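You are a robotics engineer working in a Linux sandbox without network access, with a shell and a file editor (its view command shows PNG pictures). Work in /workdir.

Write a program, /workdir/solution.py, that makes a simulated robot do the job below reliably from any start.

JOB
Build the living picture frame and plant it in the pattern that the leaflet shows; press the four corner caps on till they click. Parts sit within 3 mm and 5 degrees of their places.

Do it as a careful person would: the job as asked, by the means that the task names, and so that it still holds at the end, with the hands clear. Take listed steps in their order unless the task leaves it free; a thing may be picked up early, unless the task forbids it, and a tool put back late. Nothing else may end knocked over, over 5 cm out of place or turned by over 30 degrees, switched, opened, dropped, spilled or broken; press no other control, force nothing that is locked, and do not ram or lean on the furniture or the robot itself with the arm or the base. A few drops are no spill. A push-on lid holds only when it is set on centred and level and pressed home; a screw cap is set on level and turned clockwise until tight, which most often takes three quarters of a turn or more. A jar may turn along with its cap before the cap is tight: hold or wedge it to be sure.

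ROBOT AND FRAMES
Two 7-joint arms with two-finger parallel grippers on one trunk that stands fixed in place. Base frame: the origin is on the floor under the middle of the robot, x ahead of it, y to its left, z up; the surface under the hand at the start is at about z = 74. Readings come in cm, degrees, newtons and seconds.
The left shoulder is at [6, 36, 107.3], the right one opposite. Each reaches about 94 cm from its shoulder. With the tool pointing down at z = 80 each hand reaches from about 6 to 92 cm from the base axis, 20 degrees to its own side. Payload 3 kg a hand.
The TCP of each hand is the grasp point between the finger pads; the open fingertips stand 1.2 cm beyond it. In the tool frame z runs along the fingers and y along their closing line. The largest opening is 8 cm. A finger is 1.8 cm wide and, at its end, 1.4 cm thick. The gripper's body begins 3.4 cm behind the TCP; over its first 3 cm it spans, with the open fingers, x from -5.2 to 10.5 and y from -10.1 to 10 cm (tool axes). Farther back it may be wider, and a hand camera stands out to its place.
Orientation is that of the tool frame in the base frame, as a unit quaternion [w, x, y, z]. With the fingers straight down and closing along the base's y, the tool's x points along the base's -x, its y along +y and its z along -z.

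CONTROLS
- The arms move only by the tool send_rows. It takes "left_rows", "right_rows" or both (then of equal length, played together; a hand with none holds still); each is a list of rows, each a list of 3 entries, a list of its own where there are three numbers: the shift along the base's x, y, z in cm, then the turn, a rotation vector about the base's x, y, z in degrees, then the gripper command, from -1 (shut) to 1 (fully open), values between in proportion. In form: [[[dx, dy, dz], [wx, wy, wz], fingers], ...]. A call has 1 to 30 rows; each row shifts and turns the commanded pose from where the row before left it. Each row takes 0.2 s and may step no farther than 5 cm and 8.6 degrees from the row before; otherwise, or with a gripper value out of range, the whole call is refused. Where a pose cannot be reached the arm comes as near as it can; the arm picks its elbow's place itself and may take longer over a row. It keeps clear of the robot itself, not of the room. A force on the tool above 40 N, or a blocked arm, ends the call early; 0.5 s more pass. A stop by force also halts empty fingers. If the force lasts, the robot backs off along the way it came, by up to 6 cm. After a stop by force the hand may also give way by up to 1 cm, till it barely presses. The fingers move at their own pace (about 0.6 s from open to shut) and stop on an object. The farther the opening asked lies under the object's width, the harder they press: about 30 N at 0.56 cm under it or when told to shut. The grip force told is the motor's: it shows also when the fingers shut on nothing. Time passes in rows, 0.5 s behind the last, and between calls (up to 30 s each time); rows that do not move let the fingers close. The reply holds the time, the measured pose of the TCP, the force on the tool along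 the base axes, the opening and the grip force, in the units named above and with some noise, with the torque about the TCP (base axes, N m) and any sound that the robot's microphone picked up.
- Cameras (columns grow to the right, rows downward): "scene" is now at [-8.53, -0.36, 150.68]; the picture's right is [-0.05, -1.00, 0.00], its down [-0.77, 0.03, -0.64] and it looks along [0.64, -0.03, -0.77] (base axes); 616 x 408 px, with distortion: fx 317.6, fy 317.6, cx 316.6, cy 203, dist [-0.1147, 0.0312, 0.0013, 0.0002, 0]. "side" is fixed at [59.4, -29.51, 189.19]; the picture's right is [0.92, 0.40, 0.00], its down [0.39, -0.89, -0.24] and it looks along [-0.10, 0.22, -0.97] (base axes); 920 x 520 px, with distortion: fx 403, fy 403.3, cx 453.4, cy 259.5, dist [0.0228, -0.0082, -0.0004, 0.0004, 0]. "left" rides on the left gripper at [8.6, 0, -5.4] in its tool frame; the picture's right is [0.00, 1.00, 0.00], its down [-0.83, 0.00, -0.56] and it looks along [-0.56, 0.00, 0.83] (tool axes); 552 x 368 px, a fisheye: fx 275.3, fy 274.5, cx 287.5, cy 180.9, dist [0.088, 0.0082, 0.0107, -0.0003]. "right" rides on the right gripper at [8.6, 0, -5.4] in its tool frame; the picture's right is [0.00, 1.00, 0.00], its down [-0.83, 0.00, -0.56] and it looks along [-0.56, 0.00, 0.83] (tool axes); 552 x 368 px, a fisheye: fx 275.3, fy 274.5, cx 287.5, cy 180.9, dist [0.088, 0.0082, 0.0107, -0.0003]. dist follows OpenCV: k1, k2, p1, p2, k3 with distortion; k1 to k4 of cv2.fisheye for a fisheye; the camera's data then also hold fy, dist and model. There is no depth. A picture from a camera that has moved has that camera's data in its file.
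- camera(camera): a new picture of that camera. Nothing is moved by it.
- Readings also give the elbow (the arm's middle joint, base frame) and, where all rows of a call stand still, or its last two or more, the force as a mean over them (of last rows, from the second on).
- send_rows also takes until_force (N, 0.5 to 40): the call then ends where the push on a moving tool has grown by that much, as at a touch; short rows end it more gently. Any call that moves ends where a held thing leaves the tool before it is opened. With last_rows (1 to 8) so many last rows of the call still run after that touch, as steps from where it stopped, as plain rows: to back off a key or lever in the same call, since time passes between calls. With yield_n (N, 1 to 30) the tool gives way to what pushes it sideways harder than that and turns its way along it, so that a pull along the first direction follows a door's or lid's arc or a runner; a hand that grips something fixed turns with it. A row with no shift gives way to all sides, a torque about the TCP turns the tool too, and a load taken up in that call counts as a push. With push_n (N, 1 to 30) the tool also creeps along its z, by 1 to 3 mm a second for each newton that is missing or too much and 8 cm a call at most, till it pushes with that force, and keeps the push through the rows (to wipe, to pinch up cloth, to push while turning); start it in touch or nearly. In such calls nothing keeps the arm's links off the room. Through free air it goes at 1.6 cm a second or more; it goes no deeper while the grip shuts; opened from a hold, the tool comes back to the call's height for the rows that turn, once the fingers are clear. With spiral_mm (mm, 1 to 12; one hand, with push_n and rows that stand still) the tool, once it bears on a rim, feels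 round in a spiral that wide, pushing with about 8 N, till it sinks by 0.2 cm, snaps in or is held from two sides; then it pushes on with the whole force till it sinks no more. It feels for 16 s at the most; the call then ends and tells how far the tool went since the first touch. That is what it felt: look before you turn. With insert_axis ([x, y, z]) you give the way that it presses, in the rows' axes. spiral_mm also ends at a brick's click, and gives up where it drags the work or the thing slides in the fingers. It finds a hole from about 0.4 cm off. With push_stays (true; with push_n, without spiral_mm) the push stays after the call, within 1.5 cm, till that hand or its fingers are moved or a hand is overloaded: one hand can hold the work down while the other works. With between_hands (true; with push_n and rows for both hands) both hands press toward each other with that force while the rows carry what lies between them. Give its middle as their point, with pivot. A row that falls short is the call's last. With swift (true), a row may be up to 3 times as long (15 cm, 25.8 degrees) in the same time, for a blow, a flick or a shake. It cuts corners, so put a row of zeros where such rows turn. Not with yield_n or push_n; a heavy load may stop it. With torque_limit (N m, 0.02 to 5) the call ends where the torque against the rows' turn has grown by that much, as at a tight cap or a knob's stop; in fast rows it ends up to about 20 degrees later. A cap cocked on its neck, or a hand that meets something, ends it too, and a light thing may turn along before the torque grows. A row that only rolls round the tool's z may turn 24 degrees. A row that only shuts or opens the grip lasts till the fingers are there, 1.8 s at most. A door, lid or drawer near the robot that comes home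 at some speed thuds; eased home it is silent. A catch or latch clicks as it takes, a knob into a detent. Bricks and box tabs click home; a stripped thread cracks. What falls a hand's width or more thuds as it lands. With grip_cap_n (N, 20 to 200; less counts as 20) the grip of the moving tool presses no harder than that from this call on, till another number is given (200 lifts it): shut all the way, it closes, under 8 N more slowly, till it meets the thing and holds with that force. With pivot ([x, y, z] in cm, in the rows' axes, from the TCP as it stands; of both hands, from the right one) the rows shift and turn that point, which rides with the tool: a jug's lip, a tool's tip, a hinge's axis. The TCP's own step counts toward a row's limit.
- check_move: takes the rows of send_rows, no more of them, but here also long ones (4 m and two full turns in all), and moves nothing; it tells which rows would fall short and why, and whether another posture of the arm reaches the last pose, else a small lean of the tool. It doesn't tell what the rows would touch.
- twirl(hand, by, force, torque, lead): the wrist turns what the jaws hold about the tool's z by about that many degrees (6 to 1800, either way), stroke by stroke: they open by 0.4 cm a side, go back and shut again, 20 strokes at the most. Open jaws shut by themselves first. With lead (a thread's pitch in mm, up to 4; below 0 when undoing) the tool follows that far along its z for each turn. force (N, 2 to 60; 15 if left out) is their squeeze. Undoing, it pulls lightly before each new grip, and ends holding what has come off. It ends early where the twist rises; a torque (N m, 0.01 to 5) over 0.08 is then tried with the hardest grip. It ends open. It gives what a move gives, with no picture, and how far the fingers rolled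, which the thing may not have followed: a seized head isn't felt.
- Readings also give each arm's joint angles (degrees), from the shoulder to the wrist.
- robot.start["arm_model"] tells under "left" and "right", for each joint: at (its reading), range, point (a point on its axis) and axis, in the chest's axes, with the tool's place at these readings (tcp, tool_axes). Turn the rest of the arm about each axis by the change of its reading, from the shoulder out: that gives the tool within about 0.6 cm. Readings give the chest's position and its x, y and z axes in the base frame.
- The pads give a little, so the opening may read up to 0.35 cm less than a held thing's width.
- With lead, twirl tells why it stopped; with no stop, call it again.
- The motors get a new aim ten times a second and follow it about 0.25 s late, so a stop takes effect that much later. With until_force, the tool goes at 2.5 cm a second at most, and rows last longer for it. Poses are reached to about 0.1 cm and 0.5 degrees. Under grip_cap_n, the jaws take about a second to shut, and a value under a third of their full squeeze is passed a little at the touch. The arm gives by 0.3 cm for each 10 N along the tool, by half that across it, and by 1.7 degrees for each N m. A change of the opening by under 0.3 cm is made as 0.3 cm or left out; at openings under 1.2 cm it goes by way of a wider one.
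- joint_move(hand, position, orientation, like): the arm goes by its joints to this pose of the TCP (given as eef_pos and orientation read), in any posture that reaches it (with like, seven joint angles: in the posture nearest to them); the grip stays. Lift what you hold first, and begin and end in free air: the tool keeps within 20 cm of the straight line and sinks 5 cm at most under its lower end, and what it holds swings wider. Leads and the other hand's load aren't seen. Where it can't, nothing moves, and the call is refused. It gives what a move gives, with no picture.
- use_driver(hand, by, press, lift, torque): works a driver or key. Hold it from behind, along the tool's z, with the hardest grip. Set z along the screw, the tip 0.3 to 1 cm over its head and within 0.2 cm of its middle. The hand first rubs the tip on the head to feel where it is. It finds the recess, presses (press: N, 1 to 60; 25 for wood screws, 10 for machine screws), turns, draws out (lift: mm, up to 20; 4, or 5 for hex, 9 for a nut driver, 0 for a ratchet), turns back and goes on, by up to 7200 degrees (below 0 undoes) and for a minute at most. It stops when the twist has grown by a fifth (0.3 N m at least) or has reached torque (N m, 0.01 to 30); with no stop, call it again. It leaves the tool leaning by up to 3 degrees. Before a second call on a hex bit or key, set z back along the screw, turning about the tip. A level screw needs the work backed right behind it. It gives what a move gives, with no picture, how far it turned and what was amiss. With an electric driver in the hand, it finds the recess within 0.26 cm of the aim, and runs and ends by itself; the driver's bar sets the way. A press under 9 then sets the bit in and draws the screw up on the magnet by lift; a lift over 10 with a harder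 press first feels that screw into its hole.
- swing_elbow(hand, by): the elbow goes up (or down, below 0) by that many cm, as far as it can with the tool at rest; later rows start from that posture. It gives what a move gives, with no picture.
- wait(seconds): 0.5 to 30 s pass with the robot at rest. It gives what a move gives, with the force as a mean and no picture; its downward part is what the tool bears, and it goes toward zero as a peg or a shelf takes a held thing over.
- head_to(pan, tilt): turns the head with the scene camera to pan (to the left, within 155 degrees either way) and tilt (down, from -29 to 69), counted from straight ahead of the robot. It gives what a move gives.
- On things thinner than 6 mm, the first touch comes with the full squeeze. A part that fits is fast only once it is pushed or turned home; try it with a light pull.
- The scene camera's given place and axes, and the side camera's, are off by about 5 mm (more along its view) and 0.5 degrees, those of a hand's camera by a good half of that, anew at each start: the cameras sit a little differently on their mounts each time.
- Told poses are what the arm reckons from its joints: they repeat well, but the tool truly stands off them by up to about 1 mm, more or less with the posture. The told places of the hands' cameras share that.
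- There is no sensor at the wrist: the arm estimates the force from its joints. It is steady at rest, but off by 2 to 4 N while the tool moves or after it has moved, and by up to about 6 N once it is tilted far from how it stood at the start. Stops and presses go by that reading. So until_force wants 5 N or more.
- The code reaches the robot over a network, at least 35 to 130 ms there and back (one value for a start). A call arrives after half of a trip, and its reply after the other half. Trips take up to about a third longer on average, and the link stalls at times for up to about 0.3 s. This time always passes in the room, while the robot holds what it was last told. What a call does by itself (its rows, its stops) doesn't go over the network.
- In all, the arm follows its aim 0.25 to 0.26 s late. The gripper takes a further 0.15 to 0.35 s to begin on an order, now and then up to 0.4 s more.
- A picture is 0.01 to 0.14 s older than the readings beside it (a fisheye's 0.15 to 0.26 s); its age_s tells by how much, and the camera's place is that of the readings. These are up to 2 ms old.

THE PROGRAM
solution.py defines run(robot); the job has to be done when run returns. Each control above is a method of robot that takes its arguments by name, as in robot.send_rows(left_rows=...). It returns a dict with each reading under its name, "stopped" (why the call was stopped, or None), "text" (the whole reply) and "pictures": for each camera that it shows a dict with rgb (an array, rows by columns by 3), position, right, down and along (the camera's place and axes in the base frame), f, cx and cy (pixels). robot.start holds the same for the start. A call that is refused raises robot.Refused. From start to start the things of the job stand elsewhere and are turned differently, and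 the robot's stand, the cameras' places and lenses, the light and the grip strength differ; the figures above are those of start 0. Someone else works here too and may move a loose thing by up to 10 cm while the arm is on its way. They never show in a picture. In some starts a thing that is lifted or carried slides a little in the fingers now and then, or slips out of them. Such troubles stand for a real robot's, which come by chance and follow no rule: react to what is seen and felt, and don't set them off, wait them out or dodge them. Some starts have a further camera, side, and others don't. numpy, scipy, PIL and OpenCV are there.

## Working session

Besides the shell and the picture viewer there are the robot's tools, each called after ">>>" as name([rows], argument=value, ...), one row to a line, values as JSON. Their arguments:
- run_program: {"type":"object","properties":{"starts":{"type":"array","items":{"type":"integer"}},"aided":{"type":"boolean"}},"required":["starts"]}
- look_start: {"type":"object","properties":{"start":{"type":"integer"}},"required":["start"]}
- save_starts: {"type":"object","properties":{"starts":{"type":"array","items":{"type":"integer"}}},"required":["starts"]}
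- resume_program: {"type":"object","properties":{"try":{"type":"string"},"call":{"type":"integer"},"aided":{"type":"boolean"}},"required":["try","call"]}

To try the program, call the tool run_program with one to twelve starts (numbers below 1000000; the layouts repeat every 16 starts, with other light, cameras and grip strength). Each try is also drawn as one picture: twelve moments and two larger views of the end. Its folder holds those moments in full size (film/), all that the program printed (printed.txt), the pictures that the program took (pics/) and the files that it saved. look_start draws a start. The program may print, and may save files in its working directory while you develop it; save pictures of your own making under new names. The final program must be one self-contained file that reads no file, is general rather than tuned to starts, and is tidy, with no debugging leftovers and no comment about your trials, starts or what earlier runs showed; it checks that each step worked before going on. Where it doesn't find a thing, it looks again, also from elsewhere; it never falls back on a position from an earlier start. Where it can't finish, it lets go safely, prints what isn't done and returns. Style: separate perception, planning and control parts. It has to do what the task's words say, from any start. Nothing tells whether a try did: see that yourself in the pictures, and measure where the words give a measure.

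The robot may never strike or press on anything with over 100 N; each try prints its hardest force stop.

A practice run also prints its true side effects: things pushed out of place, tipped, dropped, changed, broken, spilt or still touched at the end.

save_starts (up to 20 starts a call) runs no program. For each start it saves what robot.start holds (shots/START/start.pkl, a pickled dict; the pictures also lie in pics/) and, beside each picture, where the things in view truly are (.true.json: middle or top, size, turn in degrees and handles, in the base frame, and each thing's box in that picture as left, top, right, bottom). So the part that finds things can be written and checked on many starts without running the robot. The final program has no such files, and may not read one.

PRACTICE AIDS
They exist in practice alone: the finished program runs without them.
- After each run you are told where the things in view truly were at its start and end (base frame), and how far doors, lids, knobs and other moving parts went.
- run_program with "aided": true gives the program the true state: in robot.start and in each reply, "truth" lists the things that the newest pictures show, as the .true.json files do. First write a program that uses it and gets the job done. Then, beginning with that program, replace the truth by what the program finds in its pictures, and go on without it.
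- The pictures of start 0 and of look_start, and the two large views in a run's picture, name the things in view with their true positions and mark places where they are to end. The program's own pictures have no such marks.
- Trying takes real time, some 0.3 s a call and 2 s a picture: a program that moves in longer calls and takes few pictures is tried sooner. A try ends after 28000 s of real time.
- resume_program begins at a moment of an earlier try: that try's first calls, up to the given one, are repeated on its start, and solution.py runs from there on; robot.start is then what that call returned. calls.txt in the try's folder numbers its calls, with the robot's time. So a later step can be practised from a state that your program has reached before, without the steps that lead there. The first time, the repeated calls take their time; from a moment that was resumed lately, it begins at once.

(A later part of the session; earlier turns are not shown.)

```bash
cd /workdir; cat src/30_views.py src/35_fit.py src/40_bench.py
```

```text
# ======================================================================
# Perception: pictures
# ======================================================================


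# A colour is the log of red over green, of blue over green, and of green, each less that of the mat.
# Per material: its mean, and its spread towards grey, round grey and in brightness.
GREY = np.array([0.23, 0.10])
MATERIALS = {
    "mat": ((0.0, 0.0, 0.0), (0.045, 0.035, 0.5)),
    "table": ((0.275, 0.04, 0.55), (0.04, 0.025, 0.45)),
    "grey": ((0.22, 0.10, -0.3), (0.04, 0.04, 1.0)),
    "red": ((0.66, -0.22, -0.5), (0.08, 0.045, 0.55)),
    "pale": ((0.465, -0.235, 0.15), (0.06, 0.035, 0.45)),
    "soil": ((0.43, -0.11, -0.85), (0.06, 0.045, 0.5)),
    "brass": ((0.40, -0.80, -0.6), (0.25, 0.09, 0.8)),
    "gold": ((0.36, -0.42, 0.05), (0.12, 0.04, 0.35)),
    "green": ((-0.01, -0.19, -0.2), (0.09, 0.04, 0.35)),
    "blue": ((0.15, 0.13, 0.0), (0.06, 0.035, 0.35)),
    "purple": ((0.43, 0.32, -0.35), (0.06, 0.04, 0.4)),
}
PLANTS = ("gold", "green", "blue", "purple")
BACKGROUND = ("mat", "table", "grey")


def colour_of(rgb):
    logs = np.log(rgb + 1.0)
    return np.stack([logs[..., 0] - logs[..., 1], logs[..., 2] - logs[..., 1], logs[..., 1]], axis=-1)


def likelihood(colours, material):
    mean, spread = MATERIALS[material]
    a, b = unit(mean[:2] - GREY)
    sheen = 0.25 * np.linalg.norm(mean[:2] - GREY)  # the brighter a surface looks, the greyer
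    axes = np.array([(a, -b, 0), (b, a, 0), (sheen, 0, 1)]) / spread
    squares = np.square((colours - np.float32(mean)) @ axes.astype(np.float32)).sum(-1)
    return (1 + squares / 8) ** -5.5 / np.float32(np.prod(spread))


class Eye:
    """What is known of one camera: how it really sits on its mount, and how it renders the mat's colour."""

    def __init__(self):
        self.correction = np.eye(4)
        self.mat_colour = np.zeros(3)


class View:
    """One picture. For a hand's camera it also keeps the tool's pose and the fingers' opening."""

    def __init__(self, picture, eye, tool_place=None, opening=8.0):
        self.rgb = np.asarray(picture["rgb"])
        self.eye = eye
        self.focal = np.array([picture["f"], picture.get("fy", picture["f"])], float)
        self.centre = np.array([picture["cx"], picture["cy"]], float)
        self.distortion = np.r_[picture.get("dist", ()), np.zeros(5)][:5]
        self.fisheye = picture.get("model") == "fisheye"
        axes = Rotation.from_matrix(np.array([picture[name] for name in ("right", "down", "along")]).T).as_matrix()
        self.told = make_pose(axes, picture["position"])
        self.tool, self.cover = None, Boxes()
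        if tool_place is not None:
            self.tool = make_pose((self.told @ inverse(CAMERA_MOUNT))[:3, :3], tool_place)
            self.told = self.tool @ CAMERA_MOUNT
            self.cover = (fingers(opening + 0.45).grown(0.15) + PALM.grown(0.3)).moved(self.tool)

    @property
    def pose(self):
        return self.told @ self.eye.correction

    def lens(self, points):
        """Pixels of points that are given in the camera's frame."""
        k = self.distortion
        if self.fisheye:
            radius = np.hypot(points[..., 0], points[..., 1]) + 1e-9
            angle = np.minimum(np.arctan2(radius, points[..., 2]), 1.6)
            square = angle * angle
            scale = angle * (1 + square * (k[0] + square * (k[1] + square * (k[2] + square * k[3])))) / radius
            return points[..., :2] * scale[..., None] * self.focal + self.centre
        x, y = np.moveaxis(points[..., :2] / np.maximum(points[..., 2:], 1e-3), -1, 0)
        square = np.minimum(x * x + y * y, 2.0)
        scale = 1 + square * (k[0] + square * (k[1] + square * k[4]))
        bent = (x * scale + 2 * k[2] * x * y + k[3] * (square + 2 * x * x),
                y * scale + k[2] * (square + 2 * y * y) + 2 * k[3] * x * y)
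        return np.stack(bent, axis=-1) * self.focal + self.centre

    def project(self, points):
        return self.lens(carry(inverse(self.pose), points))

    def frames(self, pixels, border=2):
        return ((pixels >= border) & (pixels <= np.array(self.rgb.shape[1::-1]) - 1 - border)).all(-1)

    def shows(self, points, blockers=Boxes()):
        return self.frames(self.project(points)) & ~(self.cover + blockers).hide(self.pose[:3, 3], points)

    def silhouette(self, boxes):
        """The pixels that these boxes cover."""
        mask = np.zeros(self.rgb.shape[:2], np.uint8)
        for corners in self.project(boxes.pieces(5.0).corners()):
            if self.frames(corners, -60).any():
                cv2.fillConvexPoly(mask, cv2.convexHull(np.round(corners).astype(np.int32)), 1)
        return mask > 0

    @cached_property
    def unobstructed(self):
        return ~self.silhouette(self.cover)

    def smooth(self, sigma):
        return cv2.GaussianBlur(self.rgb.astype(np.float32), (0, 0), sigma)

    @cached_property
    def sharp(self):
        return self.smooth(0.7)

    def colours(self):
        return colour_of(self.smooth(0.9)) - self.eye.mat_colour.astype(np.float32)

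    @cached_property
    def shares(self):
        colours = self.colours()
        odds = np.array([likelihood(colours, material) for material in MATERIALS])
        return dict(zip(MATERIALS, np.uint8(255 * odds / odds.sum(0))))

    def material(self, *names):
        """For each pixel, the chance that it shows one of these materials."""
        return sum(self.shares[name].astype(np.float32) for name in names) / 255

    @cached_property
    def grain(self):
        """How steep a change in brightness the picture's noise alone makes."""
        return float(np.median(np.linalg.norm(np.diff(self.sharp[::4], axis=1), axis=2)))


def sample(image, pixels):
    """The image's values at these pixels, of any shape."""
    flat = pixels.reshape(-1, 2).astype(np.float32)
    padded = np.zeros((-(-len(flat) // 1024) * 1024 or 1024, 2), np.float32)
    padded[:len(flat)] = np.clip(flat, -1e4, 1e4)
    values = cv2.remap(image, padded.reshape(-1, 1024, 2), None, cv2.INTER_LINEAR, borderMode=cv2.BORDER_REPLICATE)
    return values.reshape(len(padded), -1)[:len(flat)].reshape(pixels.shape[:-1] + image.shape[2:])


def plane_grid(pose, half_x, half_y, step):
    """Points of the pose's x-y plane; rows run along x and columns along y."""
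    x, y = np.meshgrid(np.arange(-half_x, half_x + 1e-6, step), np.arange(-half_y, half_y + 1e-6, step), indexing="ij")
    return carry(pose, np.stack([x, y, np.zeros_like(x)], axis=-1))
# ======================================================================
# Perception: fitting a model to the edges in pictures
# ======================================================================

EDGE_NOISE = 1.5                                             # pixels
POSTURE_NOISE = np.array([0.03, 0.03, 0.03, 0.06, 0.06, 0.06])   # of a camera's told pose
MOUNT_NOISE = np.array([0.3, 0.3, 0.7, 0.35, 0.35, 0.35])
SEARCH_STEP = 0.5                                            # pixels


class Trace:
    """The edges of a model that one view should show, and where that view has them."""

    def __init__(self, kind, pose, view, blockers):
        points, directions, first, second = kind.edges.transpose(1, 0, 2)
        eye = carry(inverse(pose), view.pose[:3, 3])
        rays = unit(points - eye)
        facing = np.stack([-(first * rays).sum(1), -(second * rays).sum(1)])
        outline = (facing.max(0) > 0) & (facing.min(0) <= 0)
        bend = (first * second).sum(1)
        marking = (bend > 0.999) & (facing.min(0) > 0.25)
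        crease = (bend < 0.75) & (facing.min(0) > 0.18)
        across = unit(np.cross(directions, rays))
        across *= np.where((across * (first + second)).sum(1) < 0, -1, 1)[:, None]
        points = points + kind.rounding * (np.where(outline[:, None], across, unit(first + second))
                                           - (first + second) / (1 + bend)[:, None]) * ~marking[:, None]
        keep = np.flatnonzero(outline | marking | crease)
        own = (kind.core + kind.crown.grown(0.15)).moved(pose)
        keep = keep[view.shows(carry(pose, points[keep]), blockers + own)]
        self.kind, self.view, self.points = kind, view, points[keep]
        self.outline, self.crosswise = outline[keep], np.abs(directions[keep, 0]) < 0.7
        grazing = (bend < 0.5) & (facing.max(0) < 0.18)
        self.trust = np.select([outline & grazing, crease], [0.25, 0.5], 1.0)[keep]
        self.pixels = view.project(carry(pose, self.points))
        along = unit(view.project(carry(pose, self.points + 0.01 * directions[keep])) - self.pixels)
        outward = view.project(carry(pose, self.points + 0.01 * across[keep])) - self.pixels
        self.normals = along[:, ::-1] * (1, -1)
        self.normals *= np.where((self.normals * outward).sum(1) < 0, -1, 1)[:, None]
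        self.offsets = self.weights = np.zeros(len(keep))

    def profiles(self, image, offsets):
        along = self.normals[:, ::-1] * (1, -1)
        lines = self.pixels[:, None] + offsets[:, None] * self.normals[:, None]
        return sum(sample(image, lines + side * along[:, None]) for side in (-1.0, 0.0, 1.0)) / 3

    def take_peaks(self, strength, offsets, reach):
        """Keeps the strongest peak of each line, nearer ones preferred."""
        inner = strength[:, 1:-1]
        peaks = (inner >= strength[:, :-2]) & (inner > strength[:, 2:])
        merit = peaks * inner * np.exp(-0.5 * (offsets[1:-1] / (0.7 * reach)) ** 2)
        rows, best = np.arange(len(merit)), merit.argmax(1) + 1
        left, top, right = (strength[rows, best + side] for side in (-1, 0, 1))
        between = np.clip(0.5 * (left - right) / np.minimum(left - 2 * top + right, -1e-9), -1, 1)
        self.offsets = offsets[best] + between * (offsets[1] - offsets[0])
        return np.where(merit.max(1) > 0, top, 0.0)

    def find_edges(self, reach):
        """Looks along each normal for a step in colour."""
        offsets = np.arange(-reach - 1.5, reach + 1.6, SEARCH_STEP)
        colours = self.profiles(self.view.sharp, offsets)
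        steps = colours[:, 2:] - colours[:, :-2]
        grey = steps.mean(2, keepdims=True)
        strength = np.linalg.norm(grey + 2.0 * (steps - grey), axis=2)
        top = self.take_peaks(strength, offsets[1:-1], reach)
        floor = 1.5 * self.view.grain + 0.8
        self.weights = np.clip(top / floor - 1, 0, 1) * self.trust

    def find_borders(self, reach):
        """Looks along each outline's normal for the place where the part's material ends."""
        offsets = np.arange(-reach - 4.0, reach + 4.1, 1.0)
        share = self.profiles(self.view.material(*self.kind.materials), offsets)
        kernel = np.array([[1, 1, 1, 0, -1, -1, -1]], np.float32) / 3
        strength = cv2.filter2D(share, -1, kernel)[:, 3:-3] if len(share) else share[:, 3:-3]
        self.weights = np.clip(2 * self.take_peaks(strength, offsets[3:-3], reach) - 0.4, 0, 1) * self.outline

    def linearise(self, pose, pivot, camera):
        """Misfits in pixels, and how they change with small motions about the pivot and of the camera."""
        points = carry(inverse(camera) @ pose, self.points)
        pixels = self.view.lens(points + np.array([np.zeros(3), X, Y, Z])[:, None] * 1e-3)
        slope = ((pixels[1:] - pixels[0]) * self.normals).sum(2).T / 1e-3
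        misfit = ((pixels[0] - self.pixels) * self.normals).sum(1) - self.offsets
        own = slope @ camera[:3, :3].T @ pivot[:3, :3]
        arms = carry(inverse(pivot) @ pose, self.points)
        return misfit, np.c_[own, np.radians(np.cross(arms, own))], -np.c_[slope, np.radians(np.cross(points, slope))]

    def votes(self):
        """For each point of the outline: whether an edge lies there, the material's share inside and outside,
        and whether the point belongs to an end of the part."""
        self.find_edges(2.5)
        edge = self.weights / self.trust * np.exp(-0.5 * (self.offsets / 1.2) ** 2)
        shares = self.profiles(self.view.material(*self.kind.materials), np.array([-3.0, 3.0]))
        return np.c_[edge, shares, self.crosswise][self.outline]


def fit_pose(kind, guess, views, spread, borders=(), edges=(3.0, 1.5), blockers=Boxes(), pivot=None, calibrate=False):
    """Refines a pose, first on the material's borders and then on edges, within the reaches given in pixels.

    The spread tells how far the guess may be off along and about the pivot's axes, which are the base
    frame's unless told otherwise. With calibrate, the mount of the views' camera is corrected as well.
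    """
    pivot = shift(guess[:3, 3]) if pivot is None else pivot
    eye, pose, offset = views[0].eye, guess, inverse(pivot) @ guess
    noise = np.r_[spread, MOUNT_NOISE if calibrate else np.full(6, 1e-4), np.tile(POSTURE_NOISE, len(views))]
    state = np.zeros(len(noise))
    if calibrate:
        state[6:12] = np.r_[eye.correction[:3, 3], rotation_vector(eye.correction)]
    for finder, reach in [(Trace.find_borders, r) for r in borders] + [(Trace.find_edges, r) for r in edges]:
        traces = [Trace(kind, pose, view, blockers) for view in views]
        for trace in traces:
            finder(trace, reach)
        for tolerance in (reach, 0.6 * reach, 0.4 * reach):
            normal, pull = np.diag(noise ** -2.0), -state / noise ** 2
            for index, trace in enumerate(traces):
                own = np.arange(6) + 12 + 6 * index
                misfit, by_model, by_camera = trace.linearise(pose, pivot, trace.view.pose @ small_motion(state[own]))
                weights = trace.weights / (1 + (misfit / tolerance) ** 2) ** 2 / EDGE_NOISE ** 2
                rows, columns = np.c_[by_model, by_camera, by_camera], np.r_[:12, own]
                normal[np.ix_(columns, columns)] += rows.T @ (rows * weights[:, None])
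                pull[columns] -= rows.T @ (weights * misfit)
            step = np.linalg.solve(normal, pull)
            state += step
            pivot = pivot @ small_motion(step[:6])
            pose = pivot @ offset
            if calibrate:
                eye.correction = small_motion(state[6:12])
    return pose


def support(kind, pose, views, blockers=Boxes(), expected=False):
    """How well the pictures bear a pose out, from 0 to 1. Little outline in view counts as little support.

    For a part that is expected there, edges count for more than colours, which glare and its neighbours blur.
    A slat's long edges fit anywhere along it, so its ends have to fit as well.
    """
    edge, inside, outside, ends = np.concatenate([Trace(kind, pose, view, blockers).votes() for view in views]).T
    votes, count = edge * (0.7 + 0.3 * inside), max(len(edge), 15)
    by_edges = votes.sum() / count
    if kind.is_slat and ends.sum() > 5:
        by_edges = min(by_edges, 0.4 * by_edges + 0.6 * votes @ ends / ends.sum() + 0.1)
    by_colour = (edge * np.maximum(inside, 0.3) + inside * (1 - outside)).sum() / (2 * count)
    return float(by_edges if expected else (by_edges + by_colour) / 2)
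# ======================================================================
# Perception: the workplace
# ======================================================================

SURFACE_HEIGHT = 74.0


def spot_board(view):
    """Rough poses of the base board, the best first: a patch of pale wood in a ring of green mat."""
    step, level = 0.5, SURFACE_HEIGHT + MAT_THICKNESS + BOARD_THICKNESS
    grid = plane_grid(shift(62, 0, level), 45, 55, step)
    pixels = view.project(grid)
    redness = sample(view.colours(), pixels)[..., 0]
    redness = np.clip(redness - np.percentile(redness[view.frames(pixels)], 4), 0, 0.42)
    found = []
    for yaw in range(-40, 41, 5):
        x, y, _ = np.abs(np.moveaxis(plane_grid(turn(Z, -yaw), 20, 20, step), -1, 0))
        inside, ring = (x < 7) & (y < 13), (x < 11) & (y < 16.5) & ((x > 8.5) | (y > 14))
        score = cv2.filter2D(redness, -1, (inside / inside.sum() - ring / ring.sum()).astype(np.float32))
        found.append((score.max(), shift(grid.reshape(-1, 3)[score.argmax()]) @ turn(Z, yaw)))
    score, pose = max(found, key=lambda entry: entry[0])
    return pose if score > 0.17 else None


def learn_mat_colour(board, views):
    """Takes the greenest third of what lies round the board for the mat's colour in this camera."""
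    points = plane_grid(board @ shift(0, 0, -BOARD_THICKNESS), 14, 20, 0.7).reshape(-1, 3)
    colours = np.concatenate([sample(colour_of(view.smooth(2.0)), view.project(points[view.shows(points)]))
                              for view in views])
    green = colours[colours[:, 0] < np.percentile(colours[:, 0], 15) + 0.08]
    views[0].eye.mat_colour = np.median(green, axis=0)


def calibrate_on_board(guess, views, level_known=False):
    """The board's pose as this hand's camera sees it, or None; corrects the camera's mount on the way."""
    learn_mat_colour(guess, views)
    eye, results = views[0].eye, []
    for rise in (0.0,) if level_known else (0.0, -1.0, 1.0):
        eye.correction = np.eye(4)
        pose = fit_pose(BOARD, raised(guess, rise), views, (2, 2, 0.01, 0.03, 0.03, 5),
                        borders=(30, 18, 10, 6), edges=(), calibrate=True)
        pose = fit_pose(BOARD, pose, views, (1, 1, 0.01 if level_known else 1, 0.03, 0.03, 2),
                        (5, 4), (3, 2, 1.5, 1.5), calibrate=True)
        results.append((support(BOARD, pose, views), pose, eye.correction))
    score, pose, eye.correction = max(results, key=lambda entry: entry[0])
    return pose if score > 0.65 else None


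def ground_picture(views, grid, *materials):
    """For each point of a grid, the mean chance over the views that it shows these materials."""
    total, count = np.zeros(grid.shape[:2]), np.zeros(grid.shape[:2])
    for view in views:
        pixels = view.project(grid)
        seen = view.frames(pixels) * sample(view.unobstructed.astype(np.float32), pixels)
        total += seen * sample(view.material(*materials), pixels)
        count += seen
    return total / np.maximum(count, 1)


def measure_mat(board, views):
    """The mat's extent in the board's frame, as x0, x1, y0, y1."""
    step, half_x, half_y = 0.25, 45, 65
    grid = plane_grid(board @ shift(0, 0, -BOARD_THICKNESS), half_x, half_y, step)
    green = cv2.morphologyEx(np.uint8(ground_picture(views, grid, "mat", "green") > 0.4), cv2.MORPH_OPEN, np.ones((7, 7)))
    x, y = (np.flatnonzero(green.sum(axis) * step > 6) * step for axis in (1, 0))
    return np.r_[x[[0, -1]] - half_x, y[[0, -1]] - half_y] + np.tile((-step / 2, step / 2), 2)


def read_pattern(leaflet, view):
    """The plants of the leaflet's picture from above, far row first and each row from the left, or None."""
    step = 0.06
    grid = plane_grid(leaflet, LEAFLET_SIZE[1] / 2 + 2, LEAFLET_SIZE[0] / 2 + 2, step)[::-1, ::-1]
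    pixels = view.project(grid)
    seen = view.frames(pixels) & (sample(view.unobstructed.astype(np.float32), pixels) > 0.5)
    wood = np.uint8(seen & (sample(view.material("red"), pixels) > 0.4))
    outlines, _ = cv2.findContours(cv2.morphologyEx(wood, cv2.MORPH_CLOSE, np.ones((13, 13))),
                                   cv2.RETR_EXTERNAL, cv2.CHAIN_APPROX_SIMPLE)
    for outline in sorted(outlines, key=cv2.contourArea, reverse=True):
        left, top, width, height = cv2.boundingRect(outline)
        square_on = cv2.contourArea(cv2.convexHull(outline)) > 0.88 * width * height
        if not (square_on and width * step > 7 and 1.55 < width / height < 2.05):
            continue
        colours = sample(view.colours(), pixels)
        scale = np.array([height / 14.8, width / 26.4])
        plants = []
        for x, y in CELLS:
            row, column = np.array([top + height / 2, left + width / 2]) - scale * (x, y)
            patch = colours[int(row - scale[0]):int(row + scale[0]), int(column - scale[1]):int(column + scale[1])]
            plants.append(np.median(patch[patch[..., 2] >= np.percentile(patch[..., 2], 60)], axis=0))
        names = name_plants(plants, PLANTS * 2)
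        return names if all(names) else None
    return None


def name_plants(colours, names):
    """Shares the names out among these colours of leaves, by their hue; one that suits none gets no name."""
    hues = np.array([MATERIALS[name][0][:2] for name in names]) - GREY
    misfit = angle_between((np.array(colours)[:, :2] - GREY)[:, None], hues[None])
    return [names[column] if misfit[row, column] < 55 else "" for row, column in zip(*linear_sum_assignment(misfit))]


class Bench:
    """The base board, which may slide, and what stays in place: the mat, the table, the leaflet and the wall."""

    def __init__(self, board):
        self.board = board
        self.site = board       # where the board stood at first; the surroundings are given in this frame
        self.mat = (-25.0, 35.0, -45.0, 45.0)
        self.stands = Boxes()

    @property
    def level(self):
        return self.board[2, 3]

    @property
    def leaflet(self):
        foot = self.site @ shift(LEAFLET_GAP, 0, -BOARD_THICKNESS)
        return foot @ turn(Y, LEAFLET_LEAN - 90) @ shift(LEAFLET_SIZE[1] / 2, 0, 0)

    @property
    def screen(self):
        return Boxes([self.leaflet @ shift(0, 0, -0.3)], [(LEAFLET_SIZE[1] / 2, LEAFLET_SIZE[0] / 2, 0.3)])

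    @property
    def solids(self):
        mat, table = -BOARD_THICKNESS, -BOARD_THICKNESS - MAT_THICKNESS
        trays = (-5, 60, self.mat[3] + 8, self.mat[3] + 50, table, table + 5)
        wall = (-60, 60, -75, -61.5, -10, 90)
        fixed = Boxes.spanning((*self.mat, table - 3, mat), (-40, 60, -90, 90, table - 10, table), trays, wall)
        return fixed.moved(self.site) + BOARD.solid.moved(self.board) + self.stands + self.screen

    @property
    def clutter(self):
        """The layer over the table in which a part may be, wherever it has been moved to."""
        return Boxes.spanning((-40, 60, -90, 90, -10, 5.6)).moved(self.site)

    def add_stand(self, divider):
        """Notes the four little blocks that an upright divider stands between."""
        x = 0.7 * divider.kind.half[0]
        blocks = Boxes.spanning(*[(end - 0.9, end + 0.9, -1.1, 1.1, 0, 0.9) for end in (-x, x)])
        self.stands += blocks.moved(divider.pose @ shift(0, 0, -divider.kind.half[2]))

    def ground(self, points):
        """The height of the board, the mat or the table under each point."""
        on_site, on_board = (carry(inverse(pose), points)[..., :2] for pose in (self.site, self.board))
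        on_mat = ((on_site > self.mat[::2]) & (on_site < self.mat[1::2])).all(-1)
        return self.level - BOARD_THICKNESS * (np.abs(on_board) > BOARD.half[:2]).any(-1) - MAT_THICKNESS * ~on_mat
```

```bash
cd /workdir; cat src/45_find.py src/50_scene.py
```

```text
# ======================================================================
# Perception: finding the parts
# ======================================================================

VOXEL = 0.4
FOUND = 0.55                      # the least support for a part that is taken as found
SURE = 0.68                       # and for one that no other kind of part could account for
LOOSE = (1, 1, 1, 12, 12, 12)     # spreads of a part's pose: in any attitude,
RESTING = (1, 1, 0.05, 0.3, 0.3, 8)  # and flat on the ground


@dataclass(eq=False)
class Part:
    kind: Kind
    pose: np.ndarray
    plant: str = ""

    @property
    def boxes(self):
        return self.kind.solid.moved(self.pose)

    @property
    def place(self):
        return self.pose[:3, 3]

    @property
    def tilt(self):
        return angle_between(self.pose[:3, 2], Z)


def boxes_of(parts):
    return Boxes.union(part.boxes for part in parts)


def grounded(bench, kind, poses):
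    poses = poses.copy()
    poses[..., 2, 3] = bench.ground(poses[..., :3, 3]) + kind.depth(poses)
    return poses


def laid_flat(bench, kind, pose):
    """The nearest pose that lies flat on the ground."""
    upward = max([*pose[:3, :3].T, *-pose[:3, :3].T], key=lambda axis: axis[2])
    return grounded(bench, kind, turned_in_place(pose, swing(upward, Z)))


def levelled(bench, kind, pose):
    """The pose flat on the ground that this one is close to, or None."""
    flat, points = laid_flat(bench, kind, pose), kind.edges[:, 0]
    return flat if np.linalg.norm(carry(flat, points) - carry(pose, points), axis=1).max() < 0.85 else None


class Hull:
    """A block of space, carved by several views down to where parts may be."""

    def __init__(self, bench, views, low, high):
        self.bench, self.views, self.low = bench, views, np.r_[low, bench.level - 2.4]
        self.shape = np.ceil(np.r_[np.subtract(high, low), 10.5] / VOXEL).astype(int)
        self.points = (np.indices(self.shape).reshape(3, -1).T * VOXEL + self.low).astype(np.float32)
        self.above = self.points[:, 2] > bench.ground(self.points) - VOXEL / 2
        blocks = np.array_split(self.points, 16)
        self.lookups = [np.concatenate([self.pixels_of(view, block) for block in blocks]) for view in views]
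        self.seen = sum((lookup >= 0).astype(np.float32) for lookup in self.lookups)

    def pixels_of(self, view, points):
        """The index of the pixel that shows each point, or -1."""
        pixels = view.project(points)
        framed = view.frames(pixels)
        lookup = np.where(framed, np.round(pixels) @ (1, view.rgb.shape[1]), 0).astype(np.int32)
        clear = framed & view.unobstructed.ravel()[lookup] & ~self.bench.screen.hide(view.pose[:3, 3], points)
        return np.where(clear, lookup, -1)

    def evidence(self, kind, known):
        """Near 1 where the views show this material unexplained, and below 0 where they see past."""
        alike = boxes_of(part for part in known if part.kind.materials == kind.materials)
        if kind.materials == BOARD.materials:
            alike += BOARD.body.moved(self.bench.board) + self.bench.stands
        total, explained = np.zeros(len(self.points), np.float32), alike.grown(0.1) + self.bench.screen
        for view, lookup in zip(self.views, self.lookups):
            vote = view.material(*kind.materials) * ~view.silhouette(explained) - 2 * view.material(*BACKGROUND)
            total += np.append(vote, 0).astype(np.float32)[lookup]
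        return np.clip(total / np.maximum(self.seen, 2), -1, 1) * self.above

    def rate(self, evidence, kind, poses):
        """How well the evidence fills the part's body at each pose and ends round it."""
        points, weights = probes(kind)
        cells = np.clip(np.round((carry(poses, points) - self.low) / VOXEL).astype(int), 0, self.shape - 1)
        values = evidence.reshape(self.shape)[cells[..., 0], cells[..., 1], cells[..., 2]]
        return np.where(weights > 0, values, np.maximum(values, 0)) @ weights

    def propose(self, kind, known, random):
        """A few distinct poses that suit the evidence."""
        evidence = self.evidence(kind, known)
        seeds = np.flatnonzero(evidence > 0.3)
        seeds = seeds[~boxes_of(known).grown(0.3).contain(self.points[seeds])]
        if not len(seeds):
            return []
        count, odds = int(1500 * kind.half[0]), evidence[seeds].astype(float) ** 3
        places = self.points[random.choice(seeds, count, p=odds / odds.sum())]
        rest = random.integers(len(kind.rests), size=count)
        poses = turned_in_place(make_pose(kind.rests[rest, :3, :3], places), turn(Z, random.uniform(0, 360, count)))
        poses[count // 5:] = grounded(self.bench, kind, poses[count // 5:])
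        rating = np.concatenate([self.rate(evidence, kind, block) for block in np.array_split(poses, count // 1000)])
        proposals = []
        for _ in range(12):
            best = rating.argmax()
            proposals.append(self.improve(evidence, kind, poses[best], random))
            near = np.linalg.norm(poses[:, :3, 3] - poses[best, :3, 3], axis=1) < 1.0 + 0.15 * kind.half[0]
            rating[near & (rest == rest[best])] = -np.inf
        proposals.sort(key=lambda entry: -entry[0])
        return [pose for value, pose in proposals[:6] if value > max(0.1, proposals[0][0] - 0.3)]

    def improve(self, evidence, kind, pose, random):
        reach = np.r_[0.3 + 0.06 * kind.half[0], 0.35, 0.35, 4, 20 / (2 + kind.half[0]), 40 / (2 + kind.half[0])]
        for scale in np.geomspace(1.3, 0.3, 8):
            steps = random.normal(size=(80, 6)) * reach * scale * (random.random((80, 6)) < 0.6)
            steps[0] = 0
            trials = pose @ small_motion(steps)
            rating = self.rate(evidence, kind, trials)
            pose = trials[rating.argmax()]
        return rating.max(), pose


@cache
def probes(kind):
    """Points in and just round a part's body, weighted for and against."""
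    points = np.random.default_rng(0).uniform(-1, 1, (4000, 3)) * (kind.half + 1.0)
    count = int(30 + 5 * kind.half[0])
    inside = points[kind.body.grown(-0.15).contain(points)][:count]
    around = points[kind.body.grown(1.0).contain(points) & ~kind.solid.grown(0.35).contain(points)][:count]
    return np.r_[inside, around], np.r_[np.full(len(inside), 1 / len(inside)), np.full(len(around), -0.7 / len(around))]


def best_views(kind, pose, views, blockers):
    """The views that show most of a part, and largest."""
    points = carry(pose, kind.edges[::5, 0])
    merit = np.array([view.shows(points, blockers).mean() / distance(view.pose, pose) for view in views])
    return [views[index] for index in np.argsort(-merit)[:5] if merit[index] > 0.25 * merit.max()]


def refine(bench, kind, guess, views, blockers):
    """The support and the pose of a part near the guess; flat on the ground where the pictures allow that."""
    pose = fit_pose(kind, guess, views, LOOSE, (8, 5, 4), (3, 2), blockers)
    score, flat = support(kind, pose, views, blockers), levelled(bench, kind, pose)
    if flat is not None:
        flat = fit_pose(kind, flat, views, RESTING, (), (3, 2, 1.5), blockers)
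        flat_score = support(kind, flat, views, blockers) + 0.04
        if flat_score > score:
            return flat_score, flat
    return score, pose


def look_alikes(bench, kind, pose):
    """Other poses at about the same place, which a fit cannot reach by small steps."""
    if kind.is_slat:
        lift = shift(0, 0, (pose - grounded(bench, kind, pose))[2, 3])
        rolled = [lift @ grounded(bench, kind, pose @ turn(X, angle)) for angle in (90, 180, 270)]
        return rolled + [pose @ shift(along, 0, 0) for along in (-0.8, 0.8)]
    upright = make_pose(place=pose[:3, 3])
    turned = [upright @ turn(Z, yaw) for yaw in range(0, 360 // kind.symmetry, 30)] + [pose @ turn(X, 180)]
    return [grounded(bench, kind, pose) for pose in turned]


def find_part(hull, kind, known, least, random):
    """One more part of this kind beyond the known ones, with at least this support; or None."""
    bench, others, fits = hull.bench, boxes_of(known), []
    for guess in hull.propose(kind, known, random):
        blockers = (others + bench.screen).near(guess[:3, 3], 25)
        if views := best_views(kind, guess, hull.views, blockers):
            score, pose = refine(bench, kind, guess, views, blockers)
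            if kind.body.clearance(others, pose[None])[0] > -0.4:
                fits.append((score, pose, views, blockers))
    if not fits:
        return None
    score, pose, views, blockers = max(fits, key=lambda fit: fit[0])
    rivals = [refine(bench, kind, guess, views, blockers) for guess in look_alikes(bench, kind, pose)]
    score, pose = max([(score, pose), *rivals], key=lambda fit: fit[0])
    return Part(kind, pose) if score > least else None


def leaf_colour(plug, views, blockers):
    points = carry(plug.pose, np.concatenate([circle(0.8, 0, 0, z, 8) for z in (3.0, 3.6)]))
    colours = [sample(view.colours(), view.project(points[view.shows(points, blockers)]))
               for view in best_views(PLUG, plug.pose, views, blockers)]
    return np.median(np.concatenate([[(*GREY, 0)], *colours]), axis=0)


def soil_share(plug, views, blockers):
    """How much of the rim of a plug's top looks like soil."""
    points, hidden = carry(plug.pose, rounded_square(1.95, 0.5, 1.5)), blockers + PLUG.crown.moved(plug.pose)
    shares = np.concatenate([sample(view.material("soil"), view.project(points[view.shows(points, hidden)]))
                             for view in views])
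    return shares.sum() / max(len(shares), 3)
# ======================================================================
# Perception: keeping track of the parts
# ======================================================================

PLACE_LIMITS = (0.3, 5.0)   # how far from its slot a part may sit, in cm and degrees
PLAY = 0.09   # a side is slid this far outwards on its pins, which leaves room for what goes between the sides


@dataclass(eq=False)
class Slot:
    """A place in the finished picture, in the board's frame, and the part that has been seen to sit there."""
    kind: Kind
    pose: np.ndarray
    plant: str = ""
    part: Part = None
    tried: bool = False
    presses: int = 0
    clicked: bool = False

    @property
    def done(self):
        return self.part is not None and (self.clicked or self.kind is not CAP)

    def takes(self, part):
        return part.kind is self.kind and part.plant == self.plant

    @property
    def outwards(self):
        """For a side, the direction away from the board's middle; nothing for other parts."""
        return unit(self.pose[:3, 3] * (1, 1, 0)) * (self.kind in (LONG_SIDE, SHORT_SIDE))

    @property
    def catches(self):
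        """The heights over the seat at which the part might have stuck."""
        return (1.2, 2.2) if self.kind is PLUG else (0.0, 0.4, 0.9)

    def misfit(self, board, pose):
        """How far a pose lies from this place, and by what angle it is turned."""
        offset = inverse(board @ self.pose) @ pose
        angles = np.linalg.norm(rotation_vector(offset @ self.kind.twins), axis=1)
        return np.linalg.norm(offset[:3, 3]), angle_between(offset[:3, 2], Z) if self.kind is CAP else angles.min()

    def holds(self, board, pose):
        """Whether a part at this pose sits here. A plug that is down in its cell has no room to sit otherwise."""
        return bool(np.less(self.misfit(board, pose), (0.8, 15) if self.kind is PLUG else PLACE_LIMITS).all())

    def __str__(self):
        return f"{self.plant} {self.kind.name} at x {self.pose[0, 3]:.1f}, y {self.pose[1, 3]:.1f} of the board".strip()


def leaflet_steps(pattern):
    """The slots, step by step in the leaflet's order."""
    across = turn(Z, 90)
    return [
        [Slot(LONG_SIDE, shift(side * (PIN_X + PLAY), 0, LONG_SIDE.half[2]) @ across) for side in (1, -1)],
        [Slot(SHORT_SIDE, shift(0, side * (PIN_Y + PLAY), SHORT_SIDE.half[2])) for side in (1, -1)],
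        [Slot(CAP, shift(x, y, FRAME_HEIGHT + CAP.half[2])) for x, y in PINS],
        [Slot(LONG_DIVIDER, shift(0, 0, LONG_DIVIDER.half[2] - GROOVE_DEPTH) @ across)],
        [Slot(SHORT_DIVIDER, shift(0, y, SHORT_DIVIDER.half[2])) for y in (0, CELL_PITCH, -CELL_PITCH)],
        [Slot(PLUG, shift(x, y, PLUG.half[2]), plant) for (x, y), plant in zip(CELLS, pattern)],
    ]


class Scene:
    """The bench, the parts that have been found on it and the slots that they have been put into."""

    def __init__(self, bench):
        self.bench = bench
        self.parts, self.pattern, self.steps, self.slots = [], [], [], []

    def adopt(self, pattern):
        self.pattern, self.steps = pattern, leaflet_steps(pattern)
        self.slots = [slot for step in self.steps for slot in step]

    @property
    def loose(self):
        return [part for part in self.parts if all(slot.part is not part for slot in self.slots)]

    @property
    def open_slots(self):
        """What is left to do in the first step that is not finished."""
        return next((slots for step in self.steps if (slots := [slot for slot in step if not slot.done])), [])

    def missing(self, kind):
        return kind.count - sum(part.kind is kind for part in self.parts)

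    def seat(self, slot, part):
        slot.part, part.pose = part, self.bench.board @ slot.pose
        if part not in self.parts:
            self.parts.append(part)

    def move_board(self, board):
        self.bench.board = board
        for slot in self.slots:
            if slot.part:
                self.seat(slot, slot.part)

    def forget(self, part):
        self.parts = [other for other in self.parts if other is not part]

    def blockers(self, without=None):
        """What may hide a part from a camera."""
        pins = BOARD.crown.moved(self.bench.board)
        return boxes_of(part for part in self.parts if part is not without) + self.bench.screen + pins

    def obstacles(self, without=None):
        """What the hand must keep clear of; the tips of leaves may be brushed."""
        return self.bench.solids + Boxes.union((part.kind.body + part.kind.crown.grown(-0.35)).moved(part.pose)
                                               for part in self.parts if part is not without)

    def search(self, views, low, high):
        """Brings the list of parts up to date between two corners."""
        for part in self.loose:
            if (part.place[:2] > low + 3).all() and (part.place[:2] < high - 3).all():
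                self.confirm(part, views)
        self.review_slots(views)
        hull, random = Hull(self.bench, views, low, high), np.random.default_rng(len(views))
        for least, kind in itertools.product((SURE, FOUND), sorted(KINDS, key=lambda kind: -kind.half[0])):
            while self.missing(kind) and (part := find_part(hull, kind, self.parts, least, random)):
                self.parts.append(part)
        self.name_plugs(views)
        for slot, part in itertools.product(self.open_slots, self.loose):
            if not slot.part and slot.takes(part) and slot.holds(self.bench.board, part.pose):
                self.seat(slot, part)

    def confirm(self, part, views):
        """Drops a part that the views should show well but do not bear out."""
        blockers = self.blockers(part)
        near = [view for view in best_views(part.kind, part.pose, views, blockers) if distance(view.pose, part.pose) < 45]
        if len(near) > 1 and sum(Trace(part.kind, part.pose, view, blockers).outline.sum() for view in near) > 30:
            score, pose = refine(self.bench, part.kind, part.pose, near, blockers)
            if score < SURE:
                self.forget(part)
            elif small_size(inverse(part.pose) @ pose) > 0.3:
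                part.pose = pose

    def review_slots(self, views):
        """Looks whether a missing part sits in one of the slots that were thought to be empty."""
        for slot in self.open_slots:
            part = Part(slot.kind, self.bench.board @ slot.pose, slot.plant)
            wanted = sum(other.takes(part) for other in self.slots) > sum(map(slot.takes, self.parts))
            near = [view for view in views if distance(view.pose, part.pose) < 38 and view.shows(part.place[None])[0]]
            if slot.tried and not slot.part and wanted and near and self.examine(slot, part, near, self.bench.board):
                self.seat(slot, part)

    def name_plugs(self, views):
        plugs = [part for part in self.parts if part.kind is PLUG]
        left = Counter(self.pattern) - Counter(plug.plant for plug in plugs)
        if new := [plug for plug in plugs if not plug.plant]:
            colours = [leaf_colour(plug, views, self.blockers(plug)) for plug in new]
            for plug, plant in zip(new, name_plants(colours, list(left.elements()))):
                plug.plant = plant
                if not plant:
                    self.forget(plug)

    def track(self, part, view, cover=Boxes()):
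        """Corrects a part's pose from a close picture; tells whether the part is still there."""
        kind, blockers = part.kind, (self.blockers(part) + cover).near(part.place, 20)
        flat = levelled(self.bench, kind, part.pose)
        resting = flat is not None and np.allclose(flat[2], part.pose[2], atol=0.06)
        spread = RESTING if resting else (0.6, 0.6, 0.15, *np.full(2, 14 / kind.half[0]), 6)
        fits = [fit_pose(kind, part.pose @ shift(along, 0, 0), [view], spread, (14, 8, 5), (4, 3, 2), blockers)
                for along in ((0, -0.6, 0.6) if kind.is_slat else (0,))]
        scores = [support(kind, pose, [view], blockers, expected=True) - 0.03 * distance(pose, part.pose) for pose in fits]
        if max(scores) < FOUND:
            return False
        part.pose = fits[np.argmax(scores)]
        return True

    def stranger_near(self, point, view):
        """Whether the picture shows something within a hand's reach of this point that no known part accounts for."""
        grid = plane_grid(shift(*point[:2], self.bench.ground(point)), 7.5, 7.5, 0.25)
        pixels = view.project(grid)
        fixed = BOARD.solid.moved(self.bench.board) + self.bench.stands
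        known = view.silhouette((self.blockers() + fixed).grown(0.7).near(point, 25))
        strange = view.material("red", "pale", "soil", "brass") * (view.unobstructed & ~known)
        patch = np.uint8(view.frames(pixels) & (sample(strange, pixels) > 0.6))
        return bool(cv2.erode(patch, np.ones((5, 5))).any())

    @property
    def assembly(self):
        """The board with the slats that sit on it, as one model."""
        built = [(BOARD, np.eye(4))] + [(slot.kind, slot.pose) for slot in self.slots if slot.part and slot.kind.is_slat]
        edges = np.concatenate([kind.edges @ pose[:3, :3].T + np.outer((1, 0, 0, 0), pose[:3, 3]) for kind, pose in built])
        body = Boxes.union(kind.body.moved(pose) for kind, pose in built)
        return Kind("frame", ("pale", "red") if len(built) > 1 else ("pale",), 1, edges, body, (), 0.0, crown=BOARD.crown)

    def board_in(self, views, board, unsure=Boxes()):
        """The board's pose as close pictures have it, leaving an unsure region out; None if it is not about there."""
        model = self.assembly
        others = [part for part in self.parts if part in self.loose or not part.kind.is_slat]
        blockers = boxes_of(others).grown(0.25) + unsure
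        fits = [fit_pose(model, board, views, (0.06, 0.06, 0.01, 0.02, 0.02, 0.12), (), (4, 3, 2), blockers),
                fit_pose(model, board, views, (0.4, 0.4, 0.01, 0.02, 0.02, 1.5), (), (9, 6, 4, 3, 2), blockers)]
        scores = np.array([support(model, pose, views, blockers, expected=True) for pose in fits])
        return fits[np.argmax(scores + (0.05, 0))] if scores.max() > FOUND else None

    def board_among(self, views, board):
        """The board's pose in pictures from several sides, wherever it has got to; or None."""
        model, level = self.assembly, board[2, 3]
        blockers = boxes_of(part for part in self.loose).grown(0.25)
        guesses = [board] + [raised(pose, level - pose[2, 3]) for pose in map(spot_board, views) if pose is not None]
        fits = [fit_pose(model, guess, views, (2, 2, 0.01, 0.02, 0.02, 6), borders, (6, 4, 3, 2), blockers)
                for guess in guesses for borders in ((), (24, 14, 8))]
        best = max(fits, key=lambda pose: support(model, pose, views, blockers, expected=True))
        return self.board_in(views, best)

    def track_held(self, part, view):
        """Corrects the pose of a held part where the picture shows that it has slid between the pads."""
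        kind, in_tool = part.kind, inverse(view.tool) @ part.pose
        square = max(0.4, 1 / kind.half[0])
        firm = (0.03, 0.02, 0.015, square, square, square) if kind is CAP else (0.1, 0.03, 0.05, square, 1, square)
        pose = fit_pose(kind, part.pose, [view], firm, (), (4, 3, 2), pivot=view.tool)
        fits = [(support(kind, pose, [view], expected=True) + 0.08, pose)]
        for slide, sink, pitch in itertools.product((0, -0.7, 0.7), (0, 0.6), (0, -10, 10)):
            guess = view.tool @ shift(slide, 0, sink) @ turn(Y, pitch) @ in_tool
            pose = fit_pose(kind, guess, [view], (0.4, 0.03, 0.3, square, 5, square), (16, 7), (6, 3, 2), pivot=view.tool)
            slid, risen = small_size(inverse(part.pose) @ pose), (pose - part.pose)[2, 3] > 0.1
            fits.append((support(kind, pose, [view], expected=True) - 0.02 * slid - 0.08 * risen, pose))
        score, pose = max(fits, key=lambda fit: fit[0])
        if score > 0.35:
            part.pose = pose

    def examine(self, slot, part, views, board):
        """Whether the pictures show the part sitting in the slot; its pose is set to their best fit."""
        kind, blockers = slot.kind, self.blockers(part).grown(-0.05) + BOARD.body.grown(-0.05).moved(board)
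        seat = board @ slot.pose
        spread = (0.3, 0.3, 0.3, *np.full(3, max(1.5, 8 / kind.half[0])))
        guesses = [(0.0, (0.12, 0.12, 0.03, 0.5, 0.5, 2), 0.12)] + [(rise, spread, 0.0) for rise in slot.catches]
        fits = [fit_pose(kind, raised(seat, rise), views, spread, (), (5, 3, 2), blockers) for rise, spread, _ in guesses]
        scores = [support(kind, pose, views, blockers, expected=True) + guess[2] for pose, guess in zip(fits, guesses)]
        part.pose = fits[np.argmax(scores)]
        if kind is PLUG:
            leaves = leaf_colour(Part(PLUG, seat), views, Boxes())
            there = name_plants([leaves], PLANTS) == [slot.plant] and soil_share(part, views, blockers) > 0.3
        else:
            there = max(scores) > 0.5
        return there and slot.holds(board, part.pose)
```

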